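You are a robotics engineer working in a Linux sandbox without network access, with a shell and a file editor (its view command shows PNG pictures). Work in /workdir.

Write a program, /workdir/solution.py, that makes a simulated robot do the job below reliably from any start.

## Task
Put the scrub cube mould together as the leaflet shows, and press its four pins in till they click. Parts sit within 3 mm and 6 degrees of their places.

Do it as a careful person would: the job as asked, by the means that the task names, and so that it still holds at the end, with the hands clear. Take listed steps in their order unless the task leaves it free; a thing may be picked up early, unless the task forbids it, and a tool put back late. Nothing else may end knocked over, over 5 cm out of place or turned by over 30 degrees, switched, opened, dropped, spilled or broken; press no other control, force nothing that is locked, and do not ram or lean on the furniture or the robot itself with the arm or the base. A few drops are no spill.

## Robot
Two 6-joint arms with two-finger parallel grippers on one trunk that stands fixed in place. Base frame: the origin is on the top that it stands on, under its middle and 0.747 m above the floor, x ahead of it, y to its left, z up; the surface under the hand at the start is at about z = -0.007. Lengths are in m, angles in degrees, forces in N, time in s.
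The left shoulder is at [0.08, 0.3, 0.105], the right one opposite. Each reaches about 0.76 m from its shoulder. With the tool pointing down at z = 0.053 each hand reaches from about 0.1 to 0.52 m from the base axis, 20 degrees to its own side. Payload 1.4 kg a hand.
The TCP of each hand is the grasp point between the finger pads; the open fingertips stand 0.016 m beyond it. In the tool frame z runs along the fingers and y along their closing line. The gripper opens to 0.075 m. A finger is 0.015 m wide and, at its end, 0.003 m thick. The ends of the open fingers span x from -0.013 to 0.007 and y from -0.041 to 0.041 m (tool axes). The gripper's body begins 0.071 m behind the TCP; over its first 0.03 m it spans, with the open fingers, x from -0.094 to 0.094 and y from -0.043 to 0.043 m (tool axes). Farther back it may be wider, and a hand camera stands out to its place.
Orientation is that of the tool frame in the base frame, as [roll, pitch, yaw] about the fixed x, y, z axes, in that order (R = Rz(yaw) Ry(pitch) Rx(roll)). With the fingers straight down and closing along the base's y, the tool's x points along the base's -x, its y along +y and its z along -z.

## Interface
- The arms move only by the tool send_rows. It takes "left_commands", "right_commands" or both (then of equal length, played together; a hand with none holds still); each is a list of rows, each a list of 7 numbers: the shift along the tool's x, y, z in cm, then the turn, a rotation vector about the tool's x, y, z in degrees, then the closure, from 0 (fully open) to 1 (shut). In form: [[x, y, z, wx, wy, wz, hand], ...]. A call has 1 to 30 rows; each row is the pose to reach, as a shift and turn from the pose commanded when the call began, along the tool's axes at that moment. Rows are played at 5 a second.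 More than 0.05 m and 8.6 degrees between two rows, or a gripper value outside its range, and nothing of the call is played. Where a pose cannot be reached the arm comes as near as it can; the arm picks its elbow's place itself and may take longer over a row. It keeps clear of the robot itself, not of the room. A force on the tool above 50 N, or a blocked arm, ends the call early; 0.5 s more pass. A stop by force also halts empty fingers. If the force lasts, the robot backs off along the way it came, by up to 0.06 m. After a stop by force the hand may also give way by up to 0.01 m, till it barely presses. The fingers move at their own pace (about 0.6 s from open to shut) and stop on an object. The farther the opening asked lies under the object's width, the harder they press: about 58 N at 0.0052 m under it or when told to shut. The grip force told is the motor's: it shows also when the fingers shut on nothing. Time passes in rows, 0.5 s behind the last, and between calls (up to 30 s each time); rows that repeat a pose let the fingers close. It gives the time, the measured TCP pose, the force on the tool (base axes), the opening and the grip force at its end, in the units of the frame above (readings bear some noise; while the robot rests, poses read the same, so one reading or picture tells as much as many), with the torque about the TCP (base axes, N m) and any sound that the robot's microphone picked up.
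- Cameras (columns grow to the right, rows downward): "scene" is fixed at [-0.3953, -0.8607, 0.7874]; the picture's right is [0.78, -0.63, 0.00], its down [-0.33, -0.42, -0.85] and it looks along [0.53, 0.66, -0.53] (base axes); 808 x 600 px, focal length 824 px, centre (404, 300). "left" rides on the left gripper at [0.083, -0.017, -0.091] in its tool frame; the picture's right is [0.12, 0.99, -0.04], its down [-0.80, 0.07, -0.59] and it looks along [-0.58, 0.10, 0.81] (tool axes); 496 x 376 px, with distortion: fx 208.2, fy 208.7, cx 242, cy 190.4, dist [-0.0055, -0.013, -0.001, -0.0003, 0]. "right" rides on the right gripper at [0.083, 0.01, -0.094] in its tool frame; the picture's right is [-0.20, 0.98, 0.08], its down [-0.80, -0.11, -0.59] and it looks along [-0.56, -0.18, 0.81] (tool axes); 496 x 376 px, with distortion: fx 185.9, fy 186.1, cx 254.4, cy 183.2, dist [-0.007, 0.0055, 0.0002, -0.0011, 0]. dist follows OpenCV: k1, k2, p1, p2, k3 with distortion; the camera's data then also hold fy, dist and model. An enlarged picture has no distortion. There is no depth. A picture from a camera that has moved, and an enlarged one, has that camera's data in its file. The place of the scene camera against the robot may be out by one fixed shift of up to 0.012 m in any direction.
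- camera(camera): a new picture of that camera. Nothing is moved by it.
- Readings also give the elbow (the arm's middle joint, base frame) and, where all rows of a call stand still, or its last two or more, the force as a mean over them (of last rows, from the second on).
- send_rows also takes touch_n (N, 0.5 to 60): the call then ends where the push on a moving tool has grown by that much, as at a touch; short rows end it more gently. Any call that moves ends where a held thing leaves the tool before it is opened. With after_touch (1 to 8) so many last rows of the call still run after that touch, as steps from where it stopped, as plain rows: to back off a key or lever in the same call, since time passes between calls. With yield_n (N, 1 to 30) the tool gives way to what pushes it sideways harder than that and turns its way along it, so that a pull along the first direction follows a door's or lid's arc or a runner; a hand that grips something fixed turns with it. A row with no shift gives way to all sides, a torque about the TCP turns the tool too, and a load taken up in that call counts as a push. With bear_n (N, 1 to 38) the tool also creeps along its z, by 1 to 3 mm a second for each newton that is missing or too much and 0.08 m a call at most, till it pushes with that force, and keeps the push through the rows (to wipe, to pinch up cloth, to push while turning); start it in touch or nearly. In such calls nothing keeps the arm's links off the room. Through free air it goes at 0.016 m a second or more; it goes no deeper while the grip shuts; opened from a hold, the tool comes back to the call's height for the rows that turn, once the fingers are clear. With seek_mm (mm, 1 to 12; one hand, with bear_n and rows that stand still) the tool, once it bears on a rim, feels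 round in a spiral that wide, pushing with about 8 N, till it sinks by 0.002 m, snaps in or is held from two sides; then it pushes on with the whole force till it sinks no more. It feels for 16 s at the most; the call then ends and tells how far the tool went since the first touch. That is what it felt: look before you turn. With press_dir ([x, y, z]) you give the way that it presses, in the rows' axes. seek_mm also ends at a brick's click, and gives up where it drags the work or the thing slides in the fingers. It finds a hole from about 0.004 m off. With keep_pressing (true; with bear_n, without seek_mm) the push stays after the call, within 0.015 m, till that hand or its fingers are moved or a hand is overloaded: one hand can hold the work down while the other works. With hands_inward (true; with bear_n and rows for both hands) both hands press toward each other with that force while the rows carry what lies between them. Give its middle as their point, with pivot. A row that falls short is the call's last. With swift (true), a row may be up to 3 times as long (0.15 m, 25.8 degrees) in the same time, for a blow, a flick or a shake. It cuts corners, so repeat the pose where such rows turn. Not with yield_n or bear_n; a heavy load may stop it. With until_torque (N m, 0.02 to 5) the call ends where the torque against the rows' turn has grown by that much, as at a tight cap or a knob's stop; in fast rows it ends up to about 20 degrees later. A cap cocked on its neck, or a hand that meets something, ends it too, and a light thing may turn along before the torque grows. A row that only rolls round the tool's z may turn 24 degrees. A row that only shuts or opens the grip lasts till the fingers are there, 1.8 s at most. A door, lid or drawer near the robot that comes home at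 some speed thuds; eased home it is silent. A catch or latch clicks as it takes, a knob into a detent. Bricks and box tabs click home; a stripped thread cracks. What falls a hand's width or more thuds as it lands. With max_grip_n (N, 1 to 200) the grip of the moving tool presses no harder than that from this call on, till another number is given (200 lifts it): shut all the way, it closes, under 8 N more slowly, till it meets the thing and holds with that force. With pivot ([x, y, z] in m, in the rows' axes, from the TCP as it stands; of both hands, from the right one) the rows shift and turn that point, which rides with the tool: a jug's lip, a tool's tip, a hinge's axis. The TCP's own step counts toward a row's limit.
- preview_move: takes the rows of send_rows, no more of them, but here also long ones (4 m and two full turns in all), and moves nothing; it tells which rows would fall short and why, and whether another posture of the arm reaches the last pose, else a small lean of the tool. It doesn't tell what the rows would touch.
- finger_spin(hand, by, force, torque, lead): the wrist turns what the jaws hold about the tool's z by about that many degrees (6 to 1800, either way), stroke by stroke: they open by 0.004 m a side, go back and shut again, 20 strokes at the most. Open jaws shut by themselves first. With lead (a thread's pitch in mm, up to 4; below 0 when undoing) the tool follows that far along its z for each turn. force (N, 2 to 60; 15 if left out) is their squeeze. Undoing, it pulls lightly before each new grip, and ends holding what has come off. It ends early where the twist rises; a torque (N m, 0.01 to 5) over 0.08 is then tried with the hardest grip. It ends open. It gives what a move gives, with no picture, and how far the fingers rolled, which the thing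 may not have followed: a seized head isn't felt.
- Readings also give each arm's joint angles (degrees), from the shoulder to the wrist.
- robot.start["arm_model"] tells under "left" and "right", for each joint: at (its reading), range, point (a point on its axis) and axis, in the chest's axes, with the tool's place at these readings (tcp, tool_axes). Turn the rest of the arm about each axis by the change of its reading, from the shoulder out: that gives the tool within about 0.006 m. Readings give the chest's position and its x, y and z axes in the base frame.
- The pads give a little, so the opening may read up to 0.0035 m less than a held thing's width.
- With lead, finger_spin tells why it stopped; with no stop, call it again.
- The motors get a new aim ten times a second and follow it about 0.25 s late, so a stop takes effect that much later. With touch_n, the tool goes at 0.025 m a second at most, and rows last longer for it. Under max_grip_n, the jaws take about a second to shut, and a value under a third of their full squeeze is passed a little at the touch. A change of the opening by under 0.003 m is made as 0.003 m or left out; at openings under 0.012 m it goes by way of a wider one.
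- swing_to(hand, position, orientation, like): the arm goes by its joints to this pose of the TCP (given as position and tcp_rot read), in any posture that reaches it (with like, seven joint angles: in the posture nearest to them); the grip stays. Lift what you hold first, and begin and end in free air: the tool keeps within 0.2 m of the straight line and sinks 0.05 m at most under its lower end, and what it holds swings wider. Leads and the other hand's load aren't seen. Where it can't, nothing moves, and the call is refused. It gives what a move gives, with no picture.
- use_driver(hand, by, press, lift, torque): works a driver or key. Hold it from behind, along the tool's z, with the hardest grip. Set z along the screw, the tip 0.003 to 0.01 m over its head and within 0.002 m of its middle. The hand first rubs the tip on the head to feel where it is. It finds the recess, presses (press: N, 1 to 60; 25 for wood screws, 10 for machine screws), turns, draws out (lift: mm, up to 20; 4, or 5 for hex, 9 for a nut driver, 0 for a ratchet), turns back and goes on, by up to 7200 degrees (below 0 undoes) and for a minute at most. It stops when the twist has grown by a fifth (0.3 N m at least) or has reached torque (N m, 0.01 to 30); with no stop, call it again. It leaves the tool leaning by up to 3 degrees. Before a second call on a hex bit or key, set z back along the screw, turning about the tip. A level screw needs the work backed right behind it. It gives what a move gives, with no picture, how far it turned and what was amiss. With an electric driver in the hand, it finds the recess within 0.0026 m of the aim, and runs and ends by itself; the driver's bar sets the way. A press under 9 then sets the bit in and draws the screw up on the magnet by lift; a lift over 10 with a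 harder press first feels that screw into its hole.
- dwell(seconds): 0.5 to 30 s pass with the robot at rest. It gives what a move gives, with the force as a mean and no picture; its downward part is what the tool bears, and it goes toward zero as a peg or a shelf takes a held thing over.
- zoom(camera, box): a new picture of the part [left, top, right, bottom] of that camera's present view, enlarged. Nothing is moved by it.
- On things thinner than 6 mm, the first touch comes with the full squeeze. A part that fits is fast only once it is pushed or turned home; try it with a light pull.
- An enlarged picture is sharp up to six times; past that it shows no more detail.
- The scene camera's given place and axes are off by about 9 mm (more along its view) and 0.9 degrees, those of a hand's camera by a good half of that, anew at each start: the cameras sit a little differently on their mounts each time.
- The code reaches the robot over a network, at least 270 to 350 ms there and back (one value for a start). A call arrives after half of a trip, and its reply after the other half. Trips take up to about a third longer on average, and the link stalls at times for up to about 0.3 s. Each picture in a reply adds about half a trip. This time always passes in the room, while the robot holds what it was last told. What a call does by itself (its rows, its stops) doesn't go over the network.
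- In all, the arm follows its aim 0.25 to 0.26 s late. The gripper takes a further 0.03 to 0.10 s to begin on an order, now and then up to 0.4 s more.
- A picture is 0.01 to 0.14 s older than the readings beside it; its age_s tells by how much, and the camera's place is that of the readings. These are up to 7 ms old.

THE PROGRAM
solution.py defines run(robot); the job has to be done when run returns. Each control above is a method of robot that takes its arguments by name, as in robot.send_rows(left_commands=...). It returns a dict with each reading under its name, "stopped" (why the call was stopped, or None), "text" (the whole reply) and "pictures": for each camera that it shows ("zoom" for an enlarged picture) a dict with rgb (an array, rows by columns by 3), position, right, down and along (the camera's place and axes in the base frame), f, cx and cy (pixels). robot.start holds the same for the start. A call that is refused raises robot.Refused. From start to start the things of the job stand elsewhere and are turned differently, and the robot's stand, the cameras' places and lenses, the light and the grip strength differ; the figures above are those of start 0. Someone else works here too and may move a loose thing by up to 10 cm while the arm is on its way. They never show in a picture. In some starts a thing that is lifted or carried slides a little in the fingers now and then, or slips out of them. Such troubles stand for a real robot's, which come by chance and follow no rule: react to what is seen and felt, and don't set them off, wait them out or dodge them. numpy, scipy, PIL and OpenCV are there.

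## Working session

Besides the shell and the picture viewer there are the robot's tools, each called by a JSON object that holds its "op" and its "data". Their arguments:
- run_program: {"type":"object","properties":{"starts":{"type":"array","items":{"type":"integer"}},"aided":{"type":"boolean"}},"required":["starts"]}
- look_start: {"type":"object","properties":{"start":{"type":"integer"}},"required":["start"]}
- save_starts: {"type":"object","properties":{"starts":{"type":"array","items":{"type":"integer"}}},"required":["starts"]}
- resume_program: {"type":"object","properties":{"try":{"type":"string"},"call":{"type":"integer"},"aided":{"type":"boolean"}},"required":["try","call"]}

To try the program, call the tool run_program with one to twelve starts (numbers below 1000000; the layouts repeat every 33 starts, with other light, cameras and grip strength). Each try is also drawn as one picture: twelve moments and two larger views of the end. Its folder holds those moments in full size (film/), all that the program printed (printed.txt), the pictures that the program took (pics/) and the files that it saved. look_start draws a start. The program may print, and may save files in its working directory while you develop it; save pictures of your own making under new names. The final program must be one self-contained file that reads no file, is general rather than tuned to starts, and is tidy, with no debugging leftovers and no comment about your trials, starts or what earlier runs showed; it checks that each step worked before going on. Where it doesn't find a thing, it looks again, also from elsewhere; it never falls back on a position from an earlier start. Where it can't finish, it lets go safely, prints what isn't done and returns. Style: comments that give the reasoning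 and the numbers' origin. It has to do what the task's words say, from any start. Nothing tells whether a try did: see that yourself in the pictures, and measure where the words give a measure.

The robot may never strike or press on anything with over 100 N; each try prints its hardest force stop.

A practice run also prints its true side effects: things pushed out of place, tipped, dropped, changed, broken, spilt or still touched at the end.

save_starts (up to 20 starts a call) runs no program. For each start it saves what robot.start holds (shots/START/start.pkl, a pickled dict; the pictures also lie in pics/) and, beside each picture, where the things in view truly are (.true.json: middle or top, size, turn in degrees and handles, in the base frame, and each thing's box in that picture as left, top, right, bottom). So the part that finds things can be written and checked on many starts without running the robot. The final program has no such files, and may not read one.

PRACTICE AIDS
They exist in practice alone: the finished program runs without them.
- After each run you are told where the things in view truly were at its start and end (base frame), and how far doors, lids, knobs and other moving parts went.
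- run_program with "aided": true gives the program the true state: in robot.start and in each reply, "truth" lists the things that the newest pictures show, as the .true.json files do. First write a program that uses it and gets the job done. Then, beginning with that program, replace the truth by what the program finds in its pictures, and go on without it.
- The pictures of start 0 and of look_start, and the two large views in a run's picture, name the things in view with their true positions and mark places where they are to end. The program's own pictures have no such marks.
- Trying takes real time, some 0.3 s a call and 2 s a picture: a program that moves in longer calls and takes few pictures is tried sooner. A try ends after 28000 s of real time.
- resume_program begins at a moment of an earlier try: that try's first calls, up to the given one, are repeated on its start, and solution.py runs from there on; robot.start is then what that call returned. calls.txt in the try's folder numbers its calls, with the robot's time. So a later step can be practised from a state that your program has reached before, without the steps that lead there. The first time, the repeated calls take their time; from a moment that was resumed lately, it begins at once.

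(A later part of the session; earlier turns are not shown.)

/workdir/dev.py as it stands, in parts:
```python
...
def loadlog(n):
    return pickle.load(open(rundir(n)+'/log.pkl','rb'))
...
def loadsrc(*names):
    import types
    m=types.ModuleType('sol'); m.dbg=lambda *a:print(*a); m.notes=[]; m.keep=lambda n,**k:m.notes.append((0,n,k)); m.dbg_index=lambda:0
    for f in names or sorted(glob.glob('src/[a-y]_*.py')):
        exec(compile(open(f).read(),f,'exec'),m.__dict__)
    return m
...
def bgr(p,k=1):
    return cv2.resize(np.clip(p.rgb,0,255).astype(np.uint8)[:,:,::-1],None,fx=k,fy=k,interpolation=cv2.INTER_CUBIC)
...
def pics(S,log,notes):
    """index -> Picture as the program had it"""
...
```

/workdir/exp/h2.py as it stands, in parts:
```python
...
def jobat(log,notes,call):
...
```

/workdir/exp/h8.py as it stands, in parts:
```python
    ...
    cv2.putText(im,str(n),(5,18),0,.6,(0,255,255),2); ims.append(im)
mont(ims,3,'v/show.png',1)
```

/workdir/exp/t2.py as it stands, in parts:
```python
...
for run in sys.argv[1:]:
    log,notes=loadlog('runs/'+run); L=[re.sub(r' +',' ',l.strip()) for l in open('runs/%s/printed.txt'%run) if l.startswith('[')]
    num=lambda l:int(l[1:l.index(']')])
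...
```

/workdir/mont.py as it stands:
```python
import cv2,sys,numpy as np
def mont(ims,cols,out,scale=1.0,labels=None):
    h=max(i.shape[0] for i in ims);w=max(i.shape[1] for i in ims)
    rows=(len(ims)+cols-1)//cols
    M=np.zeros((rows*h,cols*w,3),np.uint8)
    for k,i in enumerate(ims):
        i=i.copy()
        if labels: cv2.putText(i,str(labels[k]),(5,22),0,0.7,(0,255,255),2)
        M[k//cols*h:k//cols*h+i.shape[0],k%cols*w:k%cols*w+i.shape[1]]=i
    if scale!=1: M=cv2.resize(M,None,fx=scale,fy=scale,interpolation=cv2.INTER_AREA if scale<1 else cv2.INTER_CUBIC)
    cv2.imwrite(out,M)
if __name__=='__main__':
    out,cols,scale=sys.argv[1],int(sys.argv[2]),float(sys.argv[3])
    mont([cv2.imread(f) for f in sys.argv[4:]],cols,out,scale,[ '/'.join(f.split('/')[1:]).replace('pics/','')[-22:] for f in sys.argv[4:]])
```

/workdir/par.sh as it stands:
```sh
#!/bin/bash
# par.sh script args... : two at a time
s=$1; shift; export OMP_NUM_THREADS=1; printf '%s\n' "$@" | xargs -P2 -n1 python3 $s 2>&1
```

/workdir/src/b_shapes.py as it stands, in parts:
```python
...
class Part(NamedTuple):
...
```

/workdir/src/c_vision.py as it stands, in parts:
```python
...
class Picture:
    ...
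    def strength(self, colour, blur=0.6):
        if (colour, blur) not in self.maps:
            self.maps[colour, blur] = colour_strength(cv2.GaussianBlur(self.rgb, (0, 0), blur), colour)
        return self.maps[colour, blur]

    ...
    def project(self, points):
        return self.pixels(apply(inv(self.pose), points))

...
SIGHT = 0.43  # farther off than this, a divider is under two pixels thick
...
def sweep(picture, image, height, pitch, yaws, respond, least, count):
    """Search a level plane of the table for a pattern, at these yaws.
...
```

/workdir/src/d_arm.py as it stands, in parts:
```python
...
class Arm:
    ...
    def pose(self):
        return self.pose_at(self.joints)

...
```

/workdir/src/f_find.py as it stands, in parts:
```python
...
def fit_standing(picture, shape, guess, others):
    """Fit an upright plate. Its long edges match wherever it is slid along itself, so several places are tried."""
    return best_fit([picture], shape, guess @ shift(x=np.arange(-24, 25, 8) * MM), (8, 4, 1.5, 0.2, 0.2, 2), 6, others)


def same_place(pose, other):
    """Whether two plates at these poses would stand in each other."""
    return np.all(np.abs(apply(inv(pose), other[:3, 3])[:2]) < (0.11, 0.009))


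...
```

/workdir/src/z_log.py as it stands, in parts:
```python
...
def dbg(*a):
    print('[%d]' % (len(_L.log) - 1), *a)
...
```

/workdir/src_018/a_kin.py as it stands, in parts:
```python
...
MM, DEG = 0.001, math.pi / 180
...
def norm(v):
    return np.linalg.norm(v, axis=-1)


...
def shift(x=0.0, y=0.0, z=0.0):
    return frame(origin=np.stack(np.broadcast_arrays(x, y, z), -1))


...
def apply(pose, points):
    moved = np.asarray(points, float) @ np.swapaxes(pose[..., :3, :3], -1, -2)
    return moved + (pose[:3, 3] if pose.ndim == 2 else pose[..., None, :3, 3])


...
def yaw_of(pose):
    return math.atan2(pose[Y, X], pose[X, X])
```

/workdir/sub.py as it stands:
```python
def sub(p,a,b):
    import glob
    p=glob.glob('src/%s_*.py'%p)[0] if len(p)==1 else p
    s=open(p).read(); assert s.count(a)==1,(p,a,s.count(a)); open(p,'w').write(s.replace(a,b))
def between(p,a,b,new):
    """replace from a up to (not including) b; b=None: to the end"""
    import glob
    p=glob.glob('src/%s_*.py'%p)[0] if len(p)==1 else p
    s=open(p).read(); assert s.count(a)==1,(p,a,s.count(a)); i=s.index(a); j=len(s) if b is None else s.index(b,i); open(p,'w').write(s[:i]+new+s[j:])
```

{"op": "run_program", "data": {"starts": [7,8,9,11,12,15,16,17,19,21], "aided": true}}

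```text
start 7: the program ran to its end; ended at 554 s after 256 calls; force stops 0; side effects: mould end0 was dropped, not set down; picture: runs/023_start7/film.png
truly, at the start (base frame, m): side wall middle [0.331, 0.428, 0.025], turned -91.0 degrees; side wall middle [0.372, 0.427, 0.025], turned 89.0 degrees; long divider middle [0.249, 0.429, 0.025], turned -91.0 degrees; long divider middle [0.29, 0.429, 0.025], turned -91.0 degrees; end wall middle [0.328, -0.142, 0.02], turned 81.0 degrees; end wall middle [0.373, -0.15, 0.02], turned 81.0 degrees; cross divider middle [0.205, -0.122, 0.02], turned 81.0 degrees; cross divider middle [0.257, -0.127, 0.02], turned 79.0 degrees; cross divider middle [0.286, -0.136, 0.02], turned 81.0 degrees; locking pin middle [0.197, 0.541, 0.017], turned 28.0 degrees; locking pin middle [0.245, 0.56, 0.006], turned 97.0 degrees; locking pin middle [0.203, 0.406, 0.031], turned 159.0 degrees; locking pin middle [0.202, 0.359, 0.031], turned -91.0 degrees; mould end tray middle [0.29, -0.136, 0.007], turned -99.0 degrees; mould side tray middle [0.287, 0.429, 0.012], turned -91.0 degrees; twine spool middle [0.624, -0.333, 0.039], turned -91.0 degrees
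truly, at the end (base frame, m): side wall middle [0.21, 0.175, 0.027], turned 89.0 degrees; side wall middle [0.33, 0.173, 0.027], turned -91.0 degrees; long divider middle [0.251, 0.175, 0.027], turned 89.0 degrees; long divider middle [0.29, 0.428, 0.025], turned -91.0 degrees; end wall middle [0.365, -0.032, 0.015], turned 87.0 degrees; end wall middle [0.302, 0.201, 0.055], turned 150.0 degrees; cross divider middle [0.288, 0.019, 0.026], turned 122.0 degrees; cross divider middle [0.257, -0.127, 0.02], turned 79.0 degrees; cross divider middle [0.286, -0.136, 0.02], turned 81.0 degrees; locking pin middle [0.201, 0.535, 0.017], turned -64.0 degrees; locking pin middle [0.245, 0.56, 0.006], turned 97.0 degrees; locking pin middle [0.203, 0.406, 0.031], turned 159.0 degrees; locking pin middle [0.202, 0.359, 0.031], turned -91.0 degrees; mould base middle [0.27, 0.174, 0.006], turned -91.0 degrees; cube mould leaflet middle [0.567, 0.181, 0.13], turned -86.0 degrees; mould end tray middle [0.29, -0.136, 0.007], turned -99.0 degrees

start 8: the program ran to its end; ended at 615 s after 269 calls; force stops 0; side effects: mould cross0 was dropped, not set down; picture: runs/023_start8/film.png
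truly, at the start (base frame, m): side wall middle [0.385, 0.362, 0.028], turned -95.0 degrees; side wall middle [0.429, 0.358, 0.028], turned 85.0 degrees; long divider middle [0.297, 0.369, 0.028], turned -95.0 degrees; long divider middle [0.341, 0.365, 0.028], turned -95.0 degrees; end wall middle [0.353, -0.149, 0.023], turned 90.0 degrees; end wall middle [0.402, -0.149, 0.023], turned 90.0 degrees; cross divider middle [0.22, -0.15, 0.023], turned 90.0 degrees; cross divider middle [0.264, -0.15, 0.023], turned 90.0 degrees; cross divider middle [0.308, -0.149, 0.023], turned 90.0 degrees; locking pin middle [0.25, 0.398, 0.035], turned 128.0 degrees; locking pin middle [0.166, 0.376, 0.009], turned -8.0 degrees; locking pin middle [0.242, 0.296, 0.035], turned -95.0 degrees; mould side tray middle [0.338, 0.366, 0.014], turned -95.0 degrees; mould end tray middle [0.312, -0.149, 0.009], turned -90.0 degrees; mould base middle [0.306, 0.112, 0.009], turned -95.0 degrees; card pack middle [0.601, -0.202, 0.015], turned -82.0 degrees
truly, at the end (base frame, m): side wall middle [0.37, 0.107, 0.031], turned 85.0 degrees; side wall middle [0.242, 0.117, 0.031], turned 85.0 degrees; long divider middle [0.326, 0.11, 0.031], turned -95.0 degrees; long divider middle [0.286, 0.114, 0.031], turned 85.0 degrees; end wall middle [0.313, 0.197, 0.036], turned 175.0 degrees; end wall middle [0.299, 0.028, 0.036], turned -5.0 degrees; cross divider middle [0.247, -0.133, 0.015], turned 90.0 degrees; cross divider middle [0.294, -0.038, 0.014], turned 145.0 degrees; cross divider middle [0.343, 0.097, 0.057], turned 178.0 degrees; locking pin middle [0.248, 0.501, 0.013], turned 43.0 degrees; locking pin middle [0.25, 0.398, 0.035], turned 128.0 degrees; locking pin middle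 [0.166, 0.376, 0.009], turned -8.0 degrees; locking pin middle [0.242, 0.296, 0.035], turned -95.0 degrees; mould base middle [0.306, 0.112, 0.009], turned -95.0 degrees; cube mould leaflet middle [0.604, 0.085, 0.132], turned -90.0 degrees; mould end tray middle [0.313, -0.149, 0.009], turned -90.0 degrees

start 9: the program ran to its end; ended at 701 s after 349 calls; force stops 0; side effects: mould cross0 was dropped, not set down; picture: runs/023_start9/film.png
truly, at the start (base frame, m): side wall middle [0.376, 0.374, 0.029], turned -92.0 degrees; side wall middle [0.421, 0.373, 0.029], turned 88.0 degrees; long divider middle [0.286, 0.377, 0.029], turned -92.0 degrees; long divider middle [0.331, 0.375, 0.029], turned -92.0 degrees; end wall middle [0.371, -0.157, 0.024], turned 91.0 degrees; end wall middle [0.421, -0.157, 0.024], turned 91.0 degrees; cross divider middle [0.217, -0.158, 0.024], turned 94.0 degrees; cross divider middle [0.28, -0.158, 0.024], turned -71.0 degrees; cross divider middle [0.325, -0.158, 0.024], turned 91.0 degrees; locking pin middle [0.237, 0.404, 0.036], turned -42.0 degrees; locking pin middle [0.19, 0.35, 0.009], turned 174.0 degrees; locking pin middle [0.234, 0.299, 0.036], turned -92.0 degrees; mould side tray middle [0.328, 0.376, 0.015], turned -92.0 degrees; mould end tray middle [0.329, -0.158, 0.009], turned -89.0 degrees; mould base middle [0.309, 0.121, 0.009], turned -92.0 degrees; ribbon reel middle [0.601, -0.316, 0.013], turned -94.0 degrees
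truly, at the end (base frame, m): side wall middle [0.243, 0.123, 0.032], turned -92.0 degrees; side wall middle [0.375, 0.119, 0.032], turned -92.0 degrees; long divider middle [0.33, 0.12, 0.032], turned 88.0 degrees; long divider middle [0.288, 0.121, 0.032], turned 88.0 degrees; end wall middle [0.312, 0.208, 0.037], turned 179.0 degrees; end wall middle [0.307, 0.034, 0.037], turned -2.0 degrees; cross divider middle [0.305, -0.034, 0.03], turned 131.0 degrees; cross divider middle [0.324, 0.142, 0.062], turned -5.0 degrees; cross divider middle [0.31, 0.147, 0.058], turned 175.0 degrees; locking pin middle [0.237, 0.514, 0.009], turned 88.0 degrees; locking pin middle [0.237, 0.404, 0.036], turned -42.0 degrees; locking pin middle [0.19, 0.35, 0.009], turned 174.0 degrees; locking pin middle [0.234, 0.3, 0.036], turned -92.0 degrees; mould base middle [0.309, 0.121, 0.009], turned -92.0 degrees; mould side tray middle [0.328, 0.376, 0.015], turned -92.0 degrees; cube mould leaflet middle [0.6, 0.128, 0.132], turned -99.0 degrees

start 11: the program ran to its end; ended at 276 s after 118 calls; force stops 0; side effects: none; picture: runs/023_start11/film.png
truly, at the start (base frame, m): side wall middle [0.389, 0.324, 0.019], turned -95.0 degrees; side wall middle [0.432, 0.321, 0.019], turned 85.0 degrees; long divider middle [0.304, 0.332, 0.019], turned -95.0 degrees; long divider middle [0.347, 0.328, 0.019], turned -95.0 degrees; end wall middle [0.336, -0.188, 0.014], turned 80.0 degrees; end wall middle [0.384, -0.197, 0.014], turned 80.0 degrees; cross divider middle [0.208, -0.166, 0.014], turned 80.0 degrees; cross divider middle [0.267, -0.176, 0.014], turned 86.0 degrees; cross divider middle [0.293, -0.181, 0.014], turned 80.0 degrees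; locking pin middle [0.235, 0.429, 0.011], turned -89.0 degrees; locking pin middle [0.258, 0.361, 0.026], turned 87.0 degrees; locking pin middle [0.254, 0.311, 0.026], turned -97.0 degrees; locking pin middle [0.25, 0.261, 0.026], turned -95.0 degrees; mould side tray middle [0.344, 0.328, 0.006], turned -95.0 degrees; ribbon reel middle [0.545, -0.351, 0.006], turned -123.0 degrees; mould end tray middle [0.297, -0.182, 0.001], turned -100.0 degrees
truly, at the end (base frame, m): side wall middle [0.4, 0.259, 0.021], turned -95.0 degrees; side wall middle [0.433, 0.321, 0.02], turned 85.0 degrees; long divider middle [0.31, 0.251, 0.035], turned -142.0 degrees; long divider middle [0.347, 0.328, 0.019], turned -95.0 degrees; end wall middle [0.336, -0.188, 0.014], turned 80.0 degrees; end wall middle [0.384, -0.197, 0.014], turned 80.0 degrees; cross divider middle [0.208, -0.166, 0.014], turned 80.0 degrees; cross divider middle [0.267, -0.176, 0.014], turned 86.0 degrees; cross divider middle [0.293, -0.181, 0.014], turned 80.0 degrees; locking pin middle [0.049, 0.446, 0.0], turned 175.0 degrees; locking pin middle [0.258, 0.361, 0.026], turned 87.0 degrees; locking pin middle [0.254, 0.311, 0.026], turned -97.0 degrees; locking pin middle [0.25, 0.261, 0.026], turned -95.0 degrees; mould side tray middle [0.344, 0.328, 0.006], turned -95.0 degrees; mould base middle [0.31, 0.075, 0.0], turned -95.0 degrees; cube mould leaflet middle [0.588, 0.072, 0.124], turned -95.0 degrees

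start 12: the program ran to its end; ended at 351 s after 146 calls; force stops 0; side effects: mould side1 was dropped, not set down; picture: runs/023_start12/film.png
truly, at the start (base frame, m): side wall middle [0.37, 0.227, 0.026], turned -94.0 degrees; side wall middle [0.413, 0.224, 0.026], turned 86.0 degrees; long divider middle [0.284, 0.234, 0.026], turned -94.0 degrees; long divider middle [0.327, 0.23, 0.026], turned -94.0 degrees; end wall middle [0.34, -0.33, 0.021], turned 84.0 degrees; end wall middle [0.388, -0.336, 0.021], turned 84.0 degrees; cross divider middle [0.211, -0.316, 0.021], turned 84.0 degrees; cross divider middle [0.254, -0.321, 0.021], turned 102.0 degrees; cross divider middle [0.296, -0.325, 0.021], turned 84.0 degrees; locking pin middle [0.191, 0.31, 0.007], turned 172.0 degrees; locking pin middle [0.295, 0.36, 0.011], turned 26.0 degrees; locking pin middle [0.234, 0.212, 0.032], turned -94.0 degrees; locking pin middle [0.23, 0.162, 0.032], turned -94.0 degrees; mould end tray middle [0.3, -0.326, 0.007], turned -96.0 degrees; mould side tray middle [0.324, 0.23, 0.012], turned -94.0 degrees; card pack middle [0.611, -0.301, 0.013], turned -97.0 degrees
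truly, at the end (base frame, m): side wall middle [0.355, -0.028, 0.029], turned 85.0 degrees; side wall middle [0.361, 0.104, 0.011], turned -4.0 degrees; long divider middle [0.31, 0.253, 0.023], turned -95.0 degrees; long divider middle [0.328, 0.231, 0.026], turned -94.0 degrees; end wall middle [0.364, -0.134, 0.034], turned 36.0 degrees; end wall middle [0.388, -0.336, 0.021], turned 84.0 degrees; cross divider middle [0.211, -0.316, 0.021], turned 84.0 degrees; cross divider middle [0.254, -0.321, 0.021], turned 102.0 degrees; cross divider middle [0.296, -0.325, 0.021], turned 84.0 degrees; locking pin middle [0.191, 0.31, 0.007], turned 172.0 degrees; locking pin middle [0.342, 0.409, 0.007], turned 46.0 degrees; locking pin middle [0.234, 0.212, 0.032], turned -94.0 degrees; locking pin middle [0.23, 0.162, 0.032], turned -94.0 degrees; mould end tray middle [0.3, -0.326, 0.007], turned -96.0 degrees; mould base middle [0.292, -0.023, 0.007], turned -94.0 degrees; card pack middle [0.611, -0.301, 0.013], turned -97.0 degrees

start 15: the program ran to its end; ended at 401 s after 167 calls; force stops 0; side effects: mould side1 was dropped, not set down; picture: runs/023_start15/film.png
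truly, at the start (base frame, m): side wall middle [0.367, 0.298, 0.019], turned -96.0 degrees; side wall middle [0.411, 0.294, 0.019], turned 84.0 degrees; long divider middle [0.281, 0.307, 0.019], turned -96.0 degrees; long divider middle [0.324, 0.303, 0.019], turned -96.0 degrees; end wall middle [0.32, -0.241, 0.014], turned 83.0 degrees; end wall middle [0.368, -0.247, 0.014], turned 83.0 degrees; cross divider middle [0.19, -0.224, 0.014], turned 69.0 degrees; cross divider middle [0.233, -0.23, 0.014], turned 83.0 degrees; cross divider middle [0.276, -0.235, 0.014], turned 83.0 degrees; locking pin middle [0.235, 0.338, 0.026], turned 75.0 degrees; locking pin middle [0.185, 0.305, 0.0], turned 171.0 degrees; locking pin middle [0.225, 0.237, 0.026], turned -96.0 degrees; mould side tray middle [0.321, 0.303, 0.006], turned -96.0 degrees; mould end tray middle [0.28, -0.236, 0.001], turned -97.0 degrees; card pack middle [0.604, -0.28, 0.007], turned -103.0 degrees; ribbon reel middle [0.591, -0.403, 0.005], turned -143.0 degrees
truly, at the end (base frame, m): side wall middle [0.219, 0.057, 0.022], turned 84.0 degrees; side wall middle [0.384, 0.154, 0.014], turned 40.0 degrees; long divider middle [0.271, 0.139, 0.011], turned -101.0 degrees; long divider middle [0.329, 0.3, 0.033], turned -96.0 degrees; end wall middle [0.375, 0.02, 0.016], turned 145.0 degrees; end wall middle [0.368, -0.247, 0.014], turned 83.0 degrees; cross divider middle [0.19, -0.224, 0.014], turned 69.0 degrees; cross divider middle [0.233, -0.23, 0.014], turned 83.0 degrees; cross divider middle [0.276, -0.235, 0.014], turned 83.0 degrees; locking pin middle [0.236, 0.338, 0.026], turned 75.0 degrees; locking pin middle [0.185, 0.305, 0.0], turned 171.0 degrees; locking pin middle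 [0.225, 0.237, 0.026], turned -96.0 degrees; mould base middle [0.282, 0.051, 0.0], turned -96.0 degrees; cube mould leaflet middle [0.555, 0.003, 0.124], turned -95.0 degrees; mould side tray middle [0.322, 0.303, 0.006], turned -96.0 degrees; mould end tray middle [0.28, -0.236, 0.001], turned -97.0 degrees

start 16: the program ran to its end; ended at 474 s after 204 calls; force stops 0; side effects: mould end0 was dropped, not set down; picture: runs/023_start16/film.png
truly, at the start (base frame, m): side wall middle [0.35, 0.304, 0.023], turned -95.0 degrees; side wall middle [0.39, 0.3, 0.023], turned 85.0 degrees; long divider middle [0.27, 0.311, 0.023], turned -95.0 degrees; long divider middle [0.31, 0.307, 0.023], turned -95.0 degrees; end wall middle [0.291, -0.249, 0.018], turned 93.0 degrees; end wall middle [0.336, -0.246, 0.018], turned 93.0 degrees; cross divider middle [0.169, -0.255, 0.018], turned 93.0 degrees; cross divider middle [0.194, -0.245, 0.018], turned 89.0 degrees; cross divider middle [0.249, -0.251, 0.018], turned 93.0 degrees; locking pin middle [0.231, 0.385, 0.029], turned 172.0 degrees; locking pin middle [0.227, 0.339, 0.029], turned -9.0 degrees; locking pin middle [0.25, 0.301, 0.01], turned 67.0 degrees; locking pin middle [0.218, 0.245, 0.029], turned -95.0 degrees; mould side tray middle [0.307, 0.308, 0.01], turned -95.0 degrees; ribbon reel middle [0.522, -0.385, 0.01], turned -124.0 degrees; mould end tray middle [0.253, -0.251, 0.006], turned -87.0 degrees
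truly, at the end (base frame, m): side wall middle [0.331, 0.05, 0.026], turned -95.0 degrees; side wall middle [0.213, 0.06, 0.026], turned -95.0 degrees; long divider middle [0.306, 0.095, 0.035], turned -96.0 degrees; long divider middle [0.253, 0.056, 0.026], turned 85.0 degrees; end wall middle [0.307, -0.156, 0.02], turned 56.0 degrees; end wall middle [0.341, -0.055, 0.018], turned 50.0 degrees; cross divider middle [0.169, -0.255, 0.018], turned 93.0 degrees; cross divider middle [0.262, -0.071, 0.013], turned -3.0 degrees; cross divider middle [0.249, -0.251, 0.018], turned 93.0 degrees; locking pin middle [0.231, 0.385, 0.029], turned 172.0 degrees; locking pin middle [0.227, 0.339, 0.029], turned -9.0 degrees; locking pin middle [0.252, 0.301, 0.01], turned -16.0 degrees; locking pin middle [0.218, 0.245, 0.029], turned -95.0 degrees; mould end tray middle [0.253, -0.251, 0.006], turned -87.0 degrees; mould base middle [0.272, 0.055, 0.005], turned -95.0 degrees; mould side tray middle [0.307, 0.308, 0.01], turned -95.0 degrees

start 17: the program ran to its end; ended at 428 s after 171 calls; force stops 0; side effects: mould side1 was dropped, not set down; picture: runs/023_start17/film.png
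truly, at the start (base frame, m): side wall middle [0.359, 0.291, 0.028], turned -90.0 degrees; side wall middle [0.422, 0.279, 0.028], turned 91.0 degrees; long divider middle [0.269, 0.291, 0.028], turned -90.0 degrees; long divider middle [0.314, 0.291, 0.028], turned -90.0 degrees; end wall middle [0.37, -0.223, 0.023], turned 88.0 degrees; end wall middle [0.421, -0.225, 0.023], turned 88.0 degrees; cross divider middle [0.234, -0.218, 0.023], turned 88.0 degrees; cross divider middle [0.279, -0.22, 0.023], turned 88.0 degrees; cross divider middle [0.324, -0.221, 0.023], turned 88.0 degrees; locking pin middle [0.202, 0.385, 0.035], turned 81.0 degrees; locking pin middle [0.335, 0.444, 0.008], turned 86.0 degrees; locking pin middle [0.197, 0.27, 0.031], turned 146.0 degrees; locking pin middle [0.219, 0.212, 0.035], turned -90.0 degrees; mould side tray middle [0.311, 0.291, 0.014], turned -90.0 degrees; mould end tray middle [0.329, -0.221, 0.009], turned -92.0 degrees; ribbon reel middle [0.607, -0.405, 0.014], turned -31.0 degrees
truly, at the end (base frame, m): side wall middle [0.365, 0.036, 0.032], turned 90.0 degrees; side wall middle [0.386, 0.174, 0.02], turned 10.0 degrees; long divider middle [0.269, 0.29, 0.029], turned -90.0 degrees; long divider middle [0.32, 0.225, 0.024], turned -120.0 degrees; end wall middle [0.398, -0.222, 0.025], turned 88.0 degrees; end wall middle [0.421, -0.225, 0.023], turned 88.0 degrees; cross divider middle [0.234, -0.218, 0.023], turned 88.0 degrees; cross divider middle [0.279, -0.22, 0.023], turned 88.0 degrees; cross divider middle [0.324, -0.221, 0.023], turned 88.0 degrees; locking pin middle [0.202, 0.385, 0.035], turned 81.0 degrees; locking pin middle [0.335, 0.444, 0.008], turned 86.0 degrees; locking pin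 middle [0.197, 0.27, 0.031], turned 146.0 degrees; locking pin middle [0.219, 0.212, 0.035], turned -90.0 degrees; mould end tray middle [0.329, -0.221, 0.009], turned -92.0 degrees; card pack middle [0.639, -0.248, 0.015], turned -85.0 degrees; ribbon reel middle [0.607, -0.405, 0.014], turned -31.0 degrees

start 19: the program ran to its end; ended at 569 s after 269 calls; force stops 0; side effects: mould cross0 was dropped, not set down; picture: runs/023_start19/film.png
truly, at the start (base frame, m): side wall middle [0.349, 0.257, 0.022], turned -91.0 degrees; side wall middle [0.392, 0.256, 0.022], turned 90.0 degrees; long divider middle [0.264, 0.258, 0.022], turned -91.0 degrees; long divider middle [0.307, 0.258, 0.022], turned -91.0 degrees; end wall middle [0.344, -0.244, 0.017], turned 88.0 degrees; end wall middle [0.391, -0.246, 0.017], turned 88.0 degrees; cross divider middle [0.215, -0.241, 0.017], turned 88.0 degrees; cross divider middle [0.258, -0.242, 0.017], turned 88.0 degrees; cross divider middle [0.3, -0.243, 0.017], turned 88.0 degrees; locking pin middle [0.233, 0.361, 0.009], turned -89.0 degrees; locking pin middle [0.284, 0.383, 0.003], turned -165.0 degrees; locking pin middle [0.217, 0.234, 0.028], turned 85.0 degrees; locking pin middle [0.216, 0.185, 0.028], turned -91.0 degrees; mould end tray middle [0.304, -0.243, 0.004], turned -92.0 degrees; mould side tray middle [0.304, 0.258, 0.009], turned -91.0 degrees; card pack middle [0.611, -0.293, 0.011], turned -86.0 degrees
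truly, at the end (base frame, m): side wall middle [0.35, 0.003, 0.025], turned 89.0 degrees; side wall middle [0.226, 0.004, 0.025], turned -91.0 degrees; long divider middle [0.268, 0.003, 0.025], turned -91.0 degrees; long divider middle [0.308, 0.003, 0.025], turned 89.0 degrees; end wall middle [0.334, -0.2, 0.02], turned 79.0 degrees; end wall middle [0.289, 0.086, 0.03], turned 180.0 degrees; cross divider middle [0.3, -0.048, 0.05], turned 7.0 degrees; cross divider middle [0.294, -0.041, 0.054], turned 25.0 degrees; cross divider middle [0.3, -0.243, 0.017], turned 88.0 degrees; locking pin middle [0.234, 0.361, 0.009], turned -89.0 degrees; locking pin middle [0.284, 0.383, 0.003], turned -165.0 degrees; locking pin middle [0.217, 0.234, 0.028], turned 85.0 degrees; locking pin middle [0.216, 0.185, 0.028], turned -91.0 degrees; mould end tray middle [0.305, -0.244, 0.004], turned -92.0 degrees; mould base middle [0.288, 0.004, 0.003], turned -91.0 degrees; card pack middle [0.611, -0.293, 0.011], turned -86.0 degrees

start 21: the program ran to its end; ended at 503 s after 243 calls; force stops 0; side effects: mould end1 was dropped, not set down; picture: runs/023_start21/film.png
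truly, at the start (base frame, m): side wall middle [0.333, 0.222, 0.018], turned -90.0 degrees; side wall middle [0.375, 0.221, 0.018], turned 90.0 degrees; long divider middle [0.25, 0.222, 0.018], turned -90.0 degrees; long divider middle [0.292, 0.222, 0.018], turned -90.0 degrees; end wall middle [0.346, -0.298, 0.013], turned 90.0 degrees; end wall middle [0.393, -0.298, 0.013], turned 90.0 degrees; cross divider middle [0.22, -0.299, 0.013], turned 90.0 degrees; cross divider middle [0.262, -0.299, 0.013], turned 90.0 degrees; cross divider middle [0.303, -0.298, 0.013], turned 90.0 degrees; locking pin middle [0.223, 0.36, -0.001], turned -172.0 degrees; locking pin middle [0.204, 0.247, 0.024], turned -90.0 degrees; locking pin middle [0.145, 0.247, -0.001], turned -125.0 degrees; locking pin middle [0.203, 0.15, 0.024], turned -90.0 degrees; mould end tray middle [0.307, -0.298, 0.0], turned -90.0 degrees; mould side tray middle [0.289, 0.222, 0.005], turned -90.0 degrees; mailer bundle middle [0.607, 0.383, 0.074], turned -93.0 degrees
truly, at the end (base frame, m): side wall middle [0.34, -0.027, 0.021], turned 92.0 degrees; side wall middle [0.218, -0.032, 0.021], turned 92.0 degrees; long divider middle [0.298, -0.029, 0.021], turned -88.0 degrees; long divider middle [0.259, -0.03, 0.021], turned -88.0 degrees; end wall middle [0.276, 0.051, 0.026], turned 2.0 degrees; end wall middle [0.373, -0.235, 0.011], turned 60.0 degrees; cross divider middle [0.292, -0.23, 0.017], turned 96.0 degrees; cross divider middle [0.342, -0.152, 0.013], turned 167.0 degrees; cross divider middle [0.304, -0.298, 0.013], turned 91.0 degrees; locking pin middle [0.223, 0.36, -0.001], turned -172.0 degrees; locking pin middle [0.204, 0.247, 0.024], turned -90.0 degrees;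 locking pin middle [0.145, 0.247, -0.001], turned -125.0 degrees; locking pin middle [0.204, 0.15, 0.024], turned -90.0 degrees; mould end tray middle [0.308, -0.298, 0.0], turned -90.0 degrees; mould base middle [0.279, -0.03, -0.001], turned -88.0 degrees; card pack middle [0.612, -0.326, 0.006], turned -61.0 degrees
```

```bash
cd /workdir; grep -H -E "FALLEN|SETBACK|CRASH" runs/023_*/printed.txt | sed -E 's/ +/ /g; s#runs/023_start##; s#/printed.txt##' | cut -c1-150
cat > exp/t3.py <<'E'
import sys; sys.path.insert(0,'.')
from dev import *
S=loadsrc(); ims=[]
for run in sorted(glob.glob('runs/023_*')):
    log,notes=loadlog(run)
    for i,n,k in notes:
        if n=='fallen' and k['t']['tilt']>5:
            p=pics(S,log,[x for x in notes if x[0]==k['ids'][0]])[k['ids'][0]]
            uv=p.project(np.array(k['t']['centre'])); r=0.12*p.f/np.linalg.norm(p.pose[:3,3]-k['t']['centre'])
            im=cv2.resize(cv2.getRectSubPix(bgr(p),(int(2*r),int(2*r)),tuple(uv)),(220,220),interpolation=cv2.INTER_CUBIC)
            cv2.putText(im,'%s:%d t%d'%(run[14:],i,k['t']['tilt']),(2,14),0,.45,(0,0,255),1); cv2.circle(im,(110,110),2,(0,0,255),-1); ims.append(im)
mont(ims,7,'v/show.png',1)
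E
python3 exp/t3.py
```

```text
11:[67] FALLEN side wall [0.4, 0.259, 0.019] -95.0 72 [65, 67]
11:[86] SETBACK the fingers have met something beside the side wall
11:[111] FALLEN long divider [0.31, 0.251, 0.035] -142.0 102 [109, 111]
11:[114] SETBACK the long divider isn't where it was
12:[90] FALLEN side wall [0.361, 0.104, 0.011] -4.0 112 [88, 90]
12:[112] FALLEN long divider [0.31, 0.253, 0.023] -95.0 47 [110, 112]
12:[114] SETBACK the long divider isn't where it was
12:[146] FALLEN end wall [0.364, -0.134, 0.034] 36.0 0 [144, 146]
15:[98] FALLEN side wall [0.383, 0.154, 0.014] 40.0 87 [96, 98]
15:[120] FALLEN long divider [0.329, 0.3, 0.033] -96.0 0 [118, 120]
15:[140] FALLEN long divider [0.271, 0.139, 0.011] -101.0 90 [138, 140]
15:[167] FALLEN end wall [0.375, 0.02, 0.016] 145.0 94 [165, 167]
16:[137] FALLEN long divider [0.306, 0.095, 0.035] -96.0 0 [135, 137]
16:[161] FALLEN end wall [0.341, -0.055, 0.018] 50.0 85 [159, 161]
16:[183] FALLEN end wall [0.307, -0.156, 0.02] 56.0 65 [181, 183]
16:[204] FALLEN cross divider [0.262, -0.071, 0.013] -3.0 91 [202, 204]
17:[100] FALLEN side wall [0.387, 0.172, 0.02] 9.0 82 [98, 100]
17:[120] FALLEN long divider [0.27, 0.289, 0.028] -90.0 0 [118, 120]
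17:[144] FALLEN long divider [0.32, 0.225, 0.024] -120.0 93 [142, 144]
17:[171] FALLEN end wall [0.421, -0.225, 0.023] 88.0 1 [169, 171]
19:[199] FALLEN end wall [0.333, -0.202, 0.021] 78.0 71 [197, 199]
19:[222] FALLEN cross divider [0.299, -0.049, 0.05] 7.0 90 [220, 222]
19:[247] FALLEN cross divider [0.293, -0.041, 0.054] 25.0 90 [245, 247]
19:[265] SETBACK the fingers have met something beside the cross divider
21:[190] FALLEN end wall [0.371, -0.234, 0.011] 61.0 82 [188, 190]
21:[210] FALLEN cross divider [0.271, -0.236, 0.017] 111.0 9 [208, 210]
21:[231] FALLEN cross divider [0.308, -0.182, 0.016] 131.0 90 [229, 231]
21:[239] SETBACK the fingers haven't closed on the cross divider as they should
7:[170] FALLEN long divider [0.29, 0.428, 0.025] -91.0 0 [168, 170]
7:[206] FALLEN end wall [0.363, -0.033, 0.02] 87.0 65 [204, 206]
7:[232] FALLEN end wall [0.302, 0.201, 0.055] 150.0 91 [229, 232]
7:[256] FALLEN cross divider [0.288, 0.019, 0.026] 122.0 5 [254, 256]
8:[214] FALLEN cross divider [0.246, -0.132, 0.022] 96.0 29 [211, 214]
8:[242] FALLEN cross divider [0.294, -0.038, 0.014] 145.0 97 [238, 242]
8:[269] FALLEN cross divider [0.343, 0.097, 0.057] 178.0 90 [267, 269]
9:[299] FALLEN cross divider [0.302, -0.035, 0.031] 128.0 20 [296, 299]
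9:[325] FALLEN cross divider [0.31, 0.144, 0.056] 174.0 0 [323, 325]
9:[349] FALLEN cross divider [0.324, 0.142, 0.062] -5.0 79 [347, 349]
```

View /workdir/v/show.png

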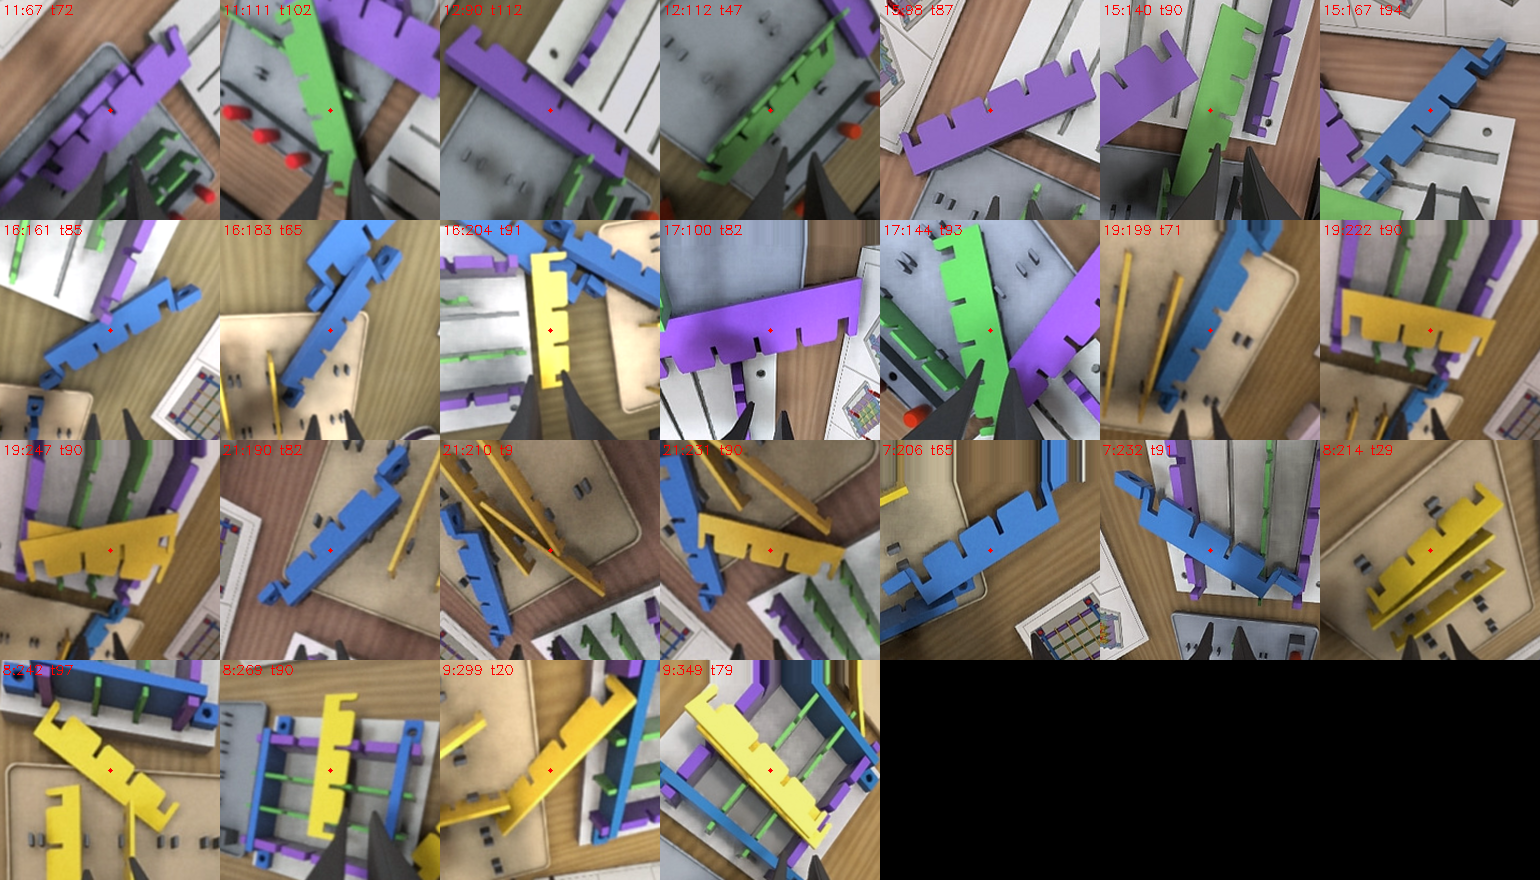

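```bash
cd /workdir && cp -r src src_023 && python3 - <<'E'
from sub import *
between('f','def find_plates(','def beyond_ends','''def find_bars(picture, shape, height, width):
    """Where the picture shows a bar of the plate's colour and length, at this height and of this width at most."""
    pitch = 1.25 * MM
    aside, length = round((width / 2 + 4 * MM) / pitch), round(2 * shape.half_length / pitch)

    def respond(flat):
        # What faces up catches the most light: it has more of the colour than both its sides, by much more than the
        # tenth that the table's grain makes. What is hidden counts a little for it.
        ridge = (flat - np.maximum(np.roll(flat, aside, 0), np.roll(flat, -aside, 0))) / (flat + 15)
        return cv2.blur(np.nan_to_num(np.clip((ridge - 0.1) / 0.25, -0.3, 1), nan=0.2), (length, max(3, aside // 2)))

    return sweep(picture, picture.strength(shape.colour), height, pitch, np.arange(0, 180, 2) * DEG, respond, 0.5, 5)


def find_plates(picture, shape, floor, others, least=0.5):
    """The plates of this kind that stand on a floor at this height, as (how well they were seen, part)."""
    found = []
    for score, top in find_bars(picture, shape, floor + shape.height, shape.thickness):
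        guess = top @ shift(z=-shape.height)
        if norm(top[:3, 3] - picture.pose[:3, 3]) < SIGHT and not any(same_place(guess, part.pose) for _, part in found):
            pose, share = fit_standing(picture, shape, guess, [part for part in others if not same_place(guess, part.pose)])
            dbg("  plate", shape.name, pose[:3, 3] / MM, round(yaw_of(pose) / DEG, 1), "score %.2f share %.2f" % (score, share))
            if share > least:
                found.append((score + share, Part(shape, pose)))
    return found


''')
E
cat > exp/t4.py <<'E'
import sys,time; sys.path.insert(0,'.')
from dev import *
sys.path.insert(0,'exp'); import h2
S=h2.S; MM=S.MM; DEG=S.DEG; norm=S.norm; np.set_printoptions(precision=1,suppress=True)
def samples(run):
    log,notes=loadlog('runs/'+run)
    for i,n,k in notes:
        if n=='fallen':
            job=h2.jobat(log,notes,i); o=max(j for j,m,_ in notes if m=='pic' and j<k['ids'][0])
            P=pics(S,log,[x for x in notes if x[0] in [o]+k['ids']])
            yield i,job,k['t'],[P[j] for j in [o]+k['ids']]
if __name__=='__main__':
  for i,job,t,P in samples(sys.argv[1]):
    shape=job.shapes[t['name']]; c=np.array(t['centre']); out=[]
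    for p in P:
        bars=S.find_bars(p,shape,job.table+0.025,1.1*shape.height)
        eye=p.pose[:3,3]; q=eye+(c-eye)*(job.table+0.025-eye[2])/(c[2]-eye[2])
        if not bars: out.append('none'); continue
        d=[S.apply(S.inv(b),q)[:2] for s,b in bars]; j=np.argmin([norm(x*(0.3,1)) for x in d])
        out.append('%d/%d %.2f %s %d'%(j,len(bars),bars[j][0],(d[j]/MM).round().astype(int),(S.yaw_of(bars[j][1])/DEG-t['yaw']+90)%180-90))
    print(sys.argv[1][9:],i,t['name'][:5],t['tilt'],' | '.join(out))
E
./par.sh exp/t4.py $(cd runs; ls -d 023_*)
```

```text
11 67 side  72 0/1 0.54 [ 2 -9] 1 | 0/1 0.54 [ 7 -8] -3 | 0/1 0.73 [ 1 -9] 1
11 111 long  102 0/2 0.62 [-3 -2] -8 | 0/1 0.80 [-21  -6] 8 | 0/3 0.66 [ 3 -4] -8
12 90 side  112 0/5 0.99 [-3  2] 0 | 0/1 0.97 [-8  3] 0 | 0/5 0.88 [-3 -2] -2
12 112 long  47 0/1 0.51 [ 6 -1] -1 | 0/3 0.96 [0 2] 1 | 0/1 0.61 [-2 -7] -1
12 146 end w 0 1/5 0.98 [43  2] 0 | 0/5 1.00 [19  5] -4 | 0/5 1.00 [ 6 -2] -4
15 98 side  87 0/2 0.87 [-1 -6] 2 | 1/5 0.91 [-1 -8] 2 | 1/5 0.85 [ 2 -6] -2
15 120 long  0 0/5 0.95 [ 8 -4] -2 | 0/2 0.75 [-26  -8] 0 | 0/5 0.96 [-12  -3] 2
15 140 long  90 0/4 0.95 [-2 -4] 1 | 0/1 0.74 [-2 -7] 1 | 0/1 0.96 [-3 -5] -1
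15 167 end w 94 3/5 0.60 [-33   9] -3 | 0/5 0.96 [-6  2] -5 | 1/2 0.89 [-5  4] 3
16 137 long  0 0/1 0.66 [ 35 -60] 2 | 1/3 0.73 [-3  4] -4 | 0/5 0.97 [ 6 -2] 0
16 161 end w 85 0/2 0.99 [0 2] -4 | 1/3 0.97 [-1  2] -4 | 0/1 0.95 [4 4] 2
16 183 end w 65 0/5 0.81 [25  6] 0 | 0/2 0.82 [24  2] 2 | 0/1 0.73 [-133  -27] -2
16 204 cross 91 0/4 0.94 [-4  1] 3 | 2/5 0.78 [21 -2] -3 | 1/5 0.92 [-5  5] 5
17 100 side  82 1/3 0.99 [-44  -2] -1 | 0/2 0.93 [-66  -3] -1 | 2/4 0.62 [15 -3] 3
17 120 long  0 none | 0/1 0.57 [-18 -18] 0 | 1/2 0.70 [ 14 -18] 2
17 144 long  93 0/1 0.80 [11 -9] 0 | 2/5 0.65 [ 12 -13] -2 | 0/4 0.79 [ 25 -12] 2
17 171 end w 1 none | none | 0/1 0.68 [-10 -34] 2
19 199 end w 71 0/2 1.00 [  4 -11] 0 | 0/4 0.98 [ 13 -11] 4 | 0/3 0.65 [ 4 -8] 0
19 222 cross 90 0/2 0.77 [208 -12] 81 | 0/2 0.81 [15 -3] -1 | 0/1 0.84 [14  5] -1
19 247 cross 90 0/1 0.58 [226   4] 61 | none | none
21 190 end w 82 0/3 0.98 [-3  2] 1 | 0/2 0.98 [4 1] 1 | 0/1 0.87 [5 1] -3
21 210 cross 9 0/1 0.66 [-1  0] -1 | 2/3 0.69 [22  3] 1 | 0/2 0.63 [44 -5] 1
21 231 cross 90 0/4 0.92 [ 5 -2] 3 | 0/2 0.94 [ 4 -2] 1 | 0/2 0.78 [ 4 -2] -1
7 170 long  0 0/1 0.77 [260 -33] -1 | 0/3 0.73 [-14  -1] 3 | 1/2 0.98 [ 2 -3] -1
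7 206 end w 65 none | 1/3 0.68 [ 4 -5] 1 | 0/4 0.86 [-15  -4] 1
7 232 end w 91 0/1 0.64 [ 6 -2] 0 | 0/2 0.59 [-4  1] -2 | 1/2 0.65 [-6 -5] -2
7 256 cross 5 0/1 0.94 [-48 285] 56 | 0/2 1.00 [4 0] -3 | 0/1 0.99 [  3 -12] 2
8 214 cross 29 0/2 0.96 [ 70 376] 80 | 1/3 0.72 [22  3] 6 | 0/2 0.88 [26  8] 2
8 242 cross 97 2/5 0.86 [ 3 -2] 7 | 0/3 0.91 [ 1 -2] -1 | 1/4 0.70 [-1 -1] 1
8 269 cross 90 3/5 0.76 [-8  3] -2 | 3/5 0.65 [18 -2] 0 | 0/5 0.79 [-7  5] -2
9 299 cross 20 1/2 0.63 [94 24] -36 | 0/5 0.92 [-17  -1] -4 | 1/3 0.83 [10  4] 2
9 325 cross 0 2/3 0.51 [-35  87] 78 | 0/3 1.00 [-5  4] 0 | 1/5 1.00 [10 -2] 0
9 349 cross 79 1/2 0.57 [-97 111] -11 | 2/4 0.56 [-74 114] -11 | 0/1 0.61 [-176  119] -85
```

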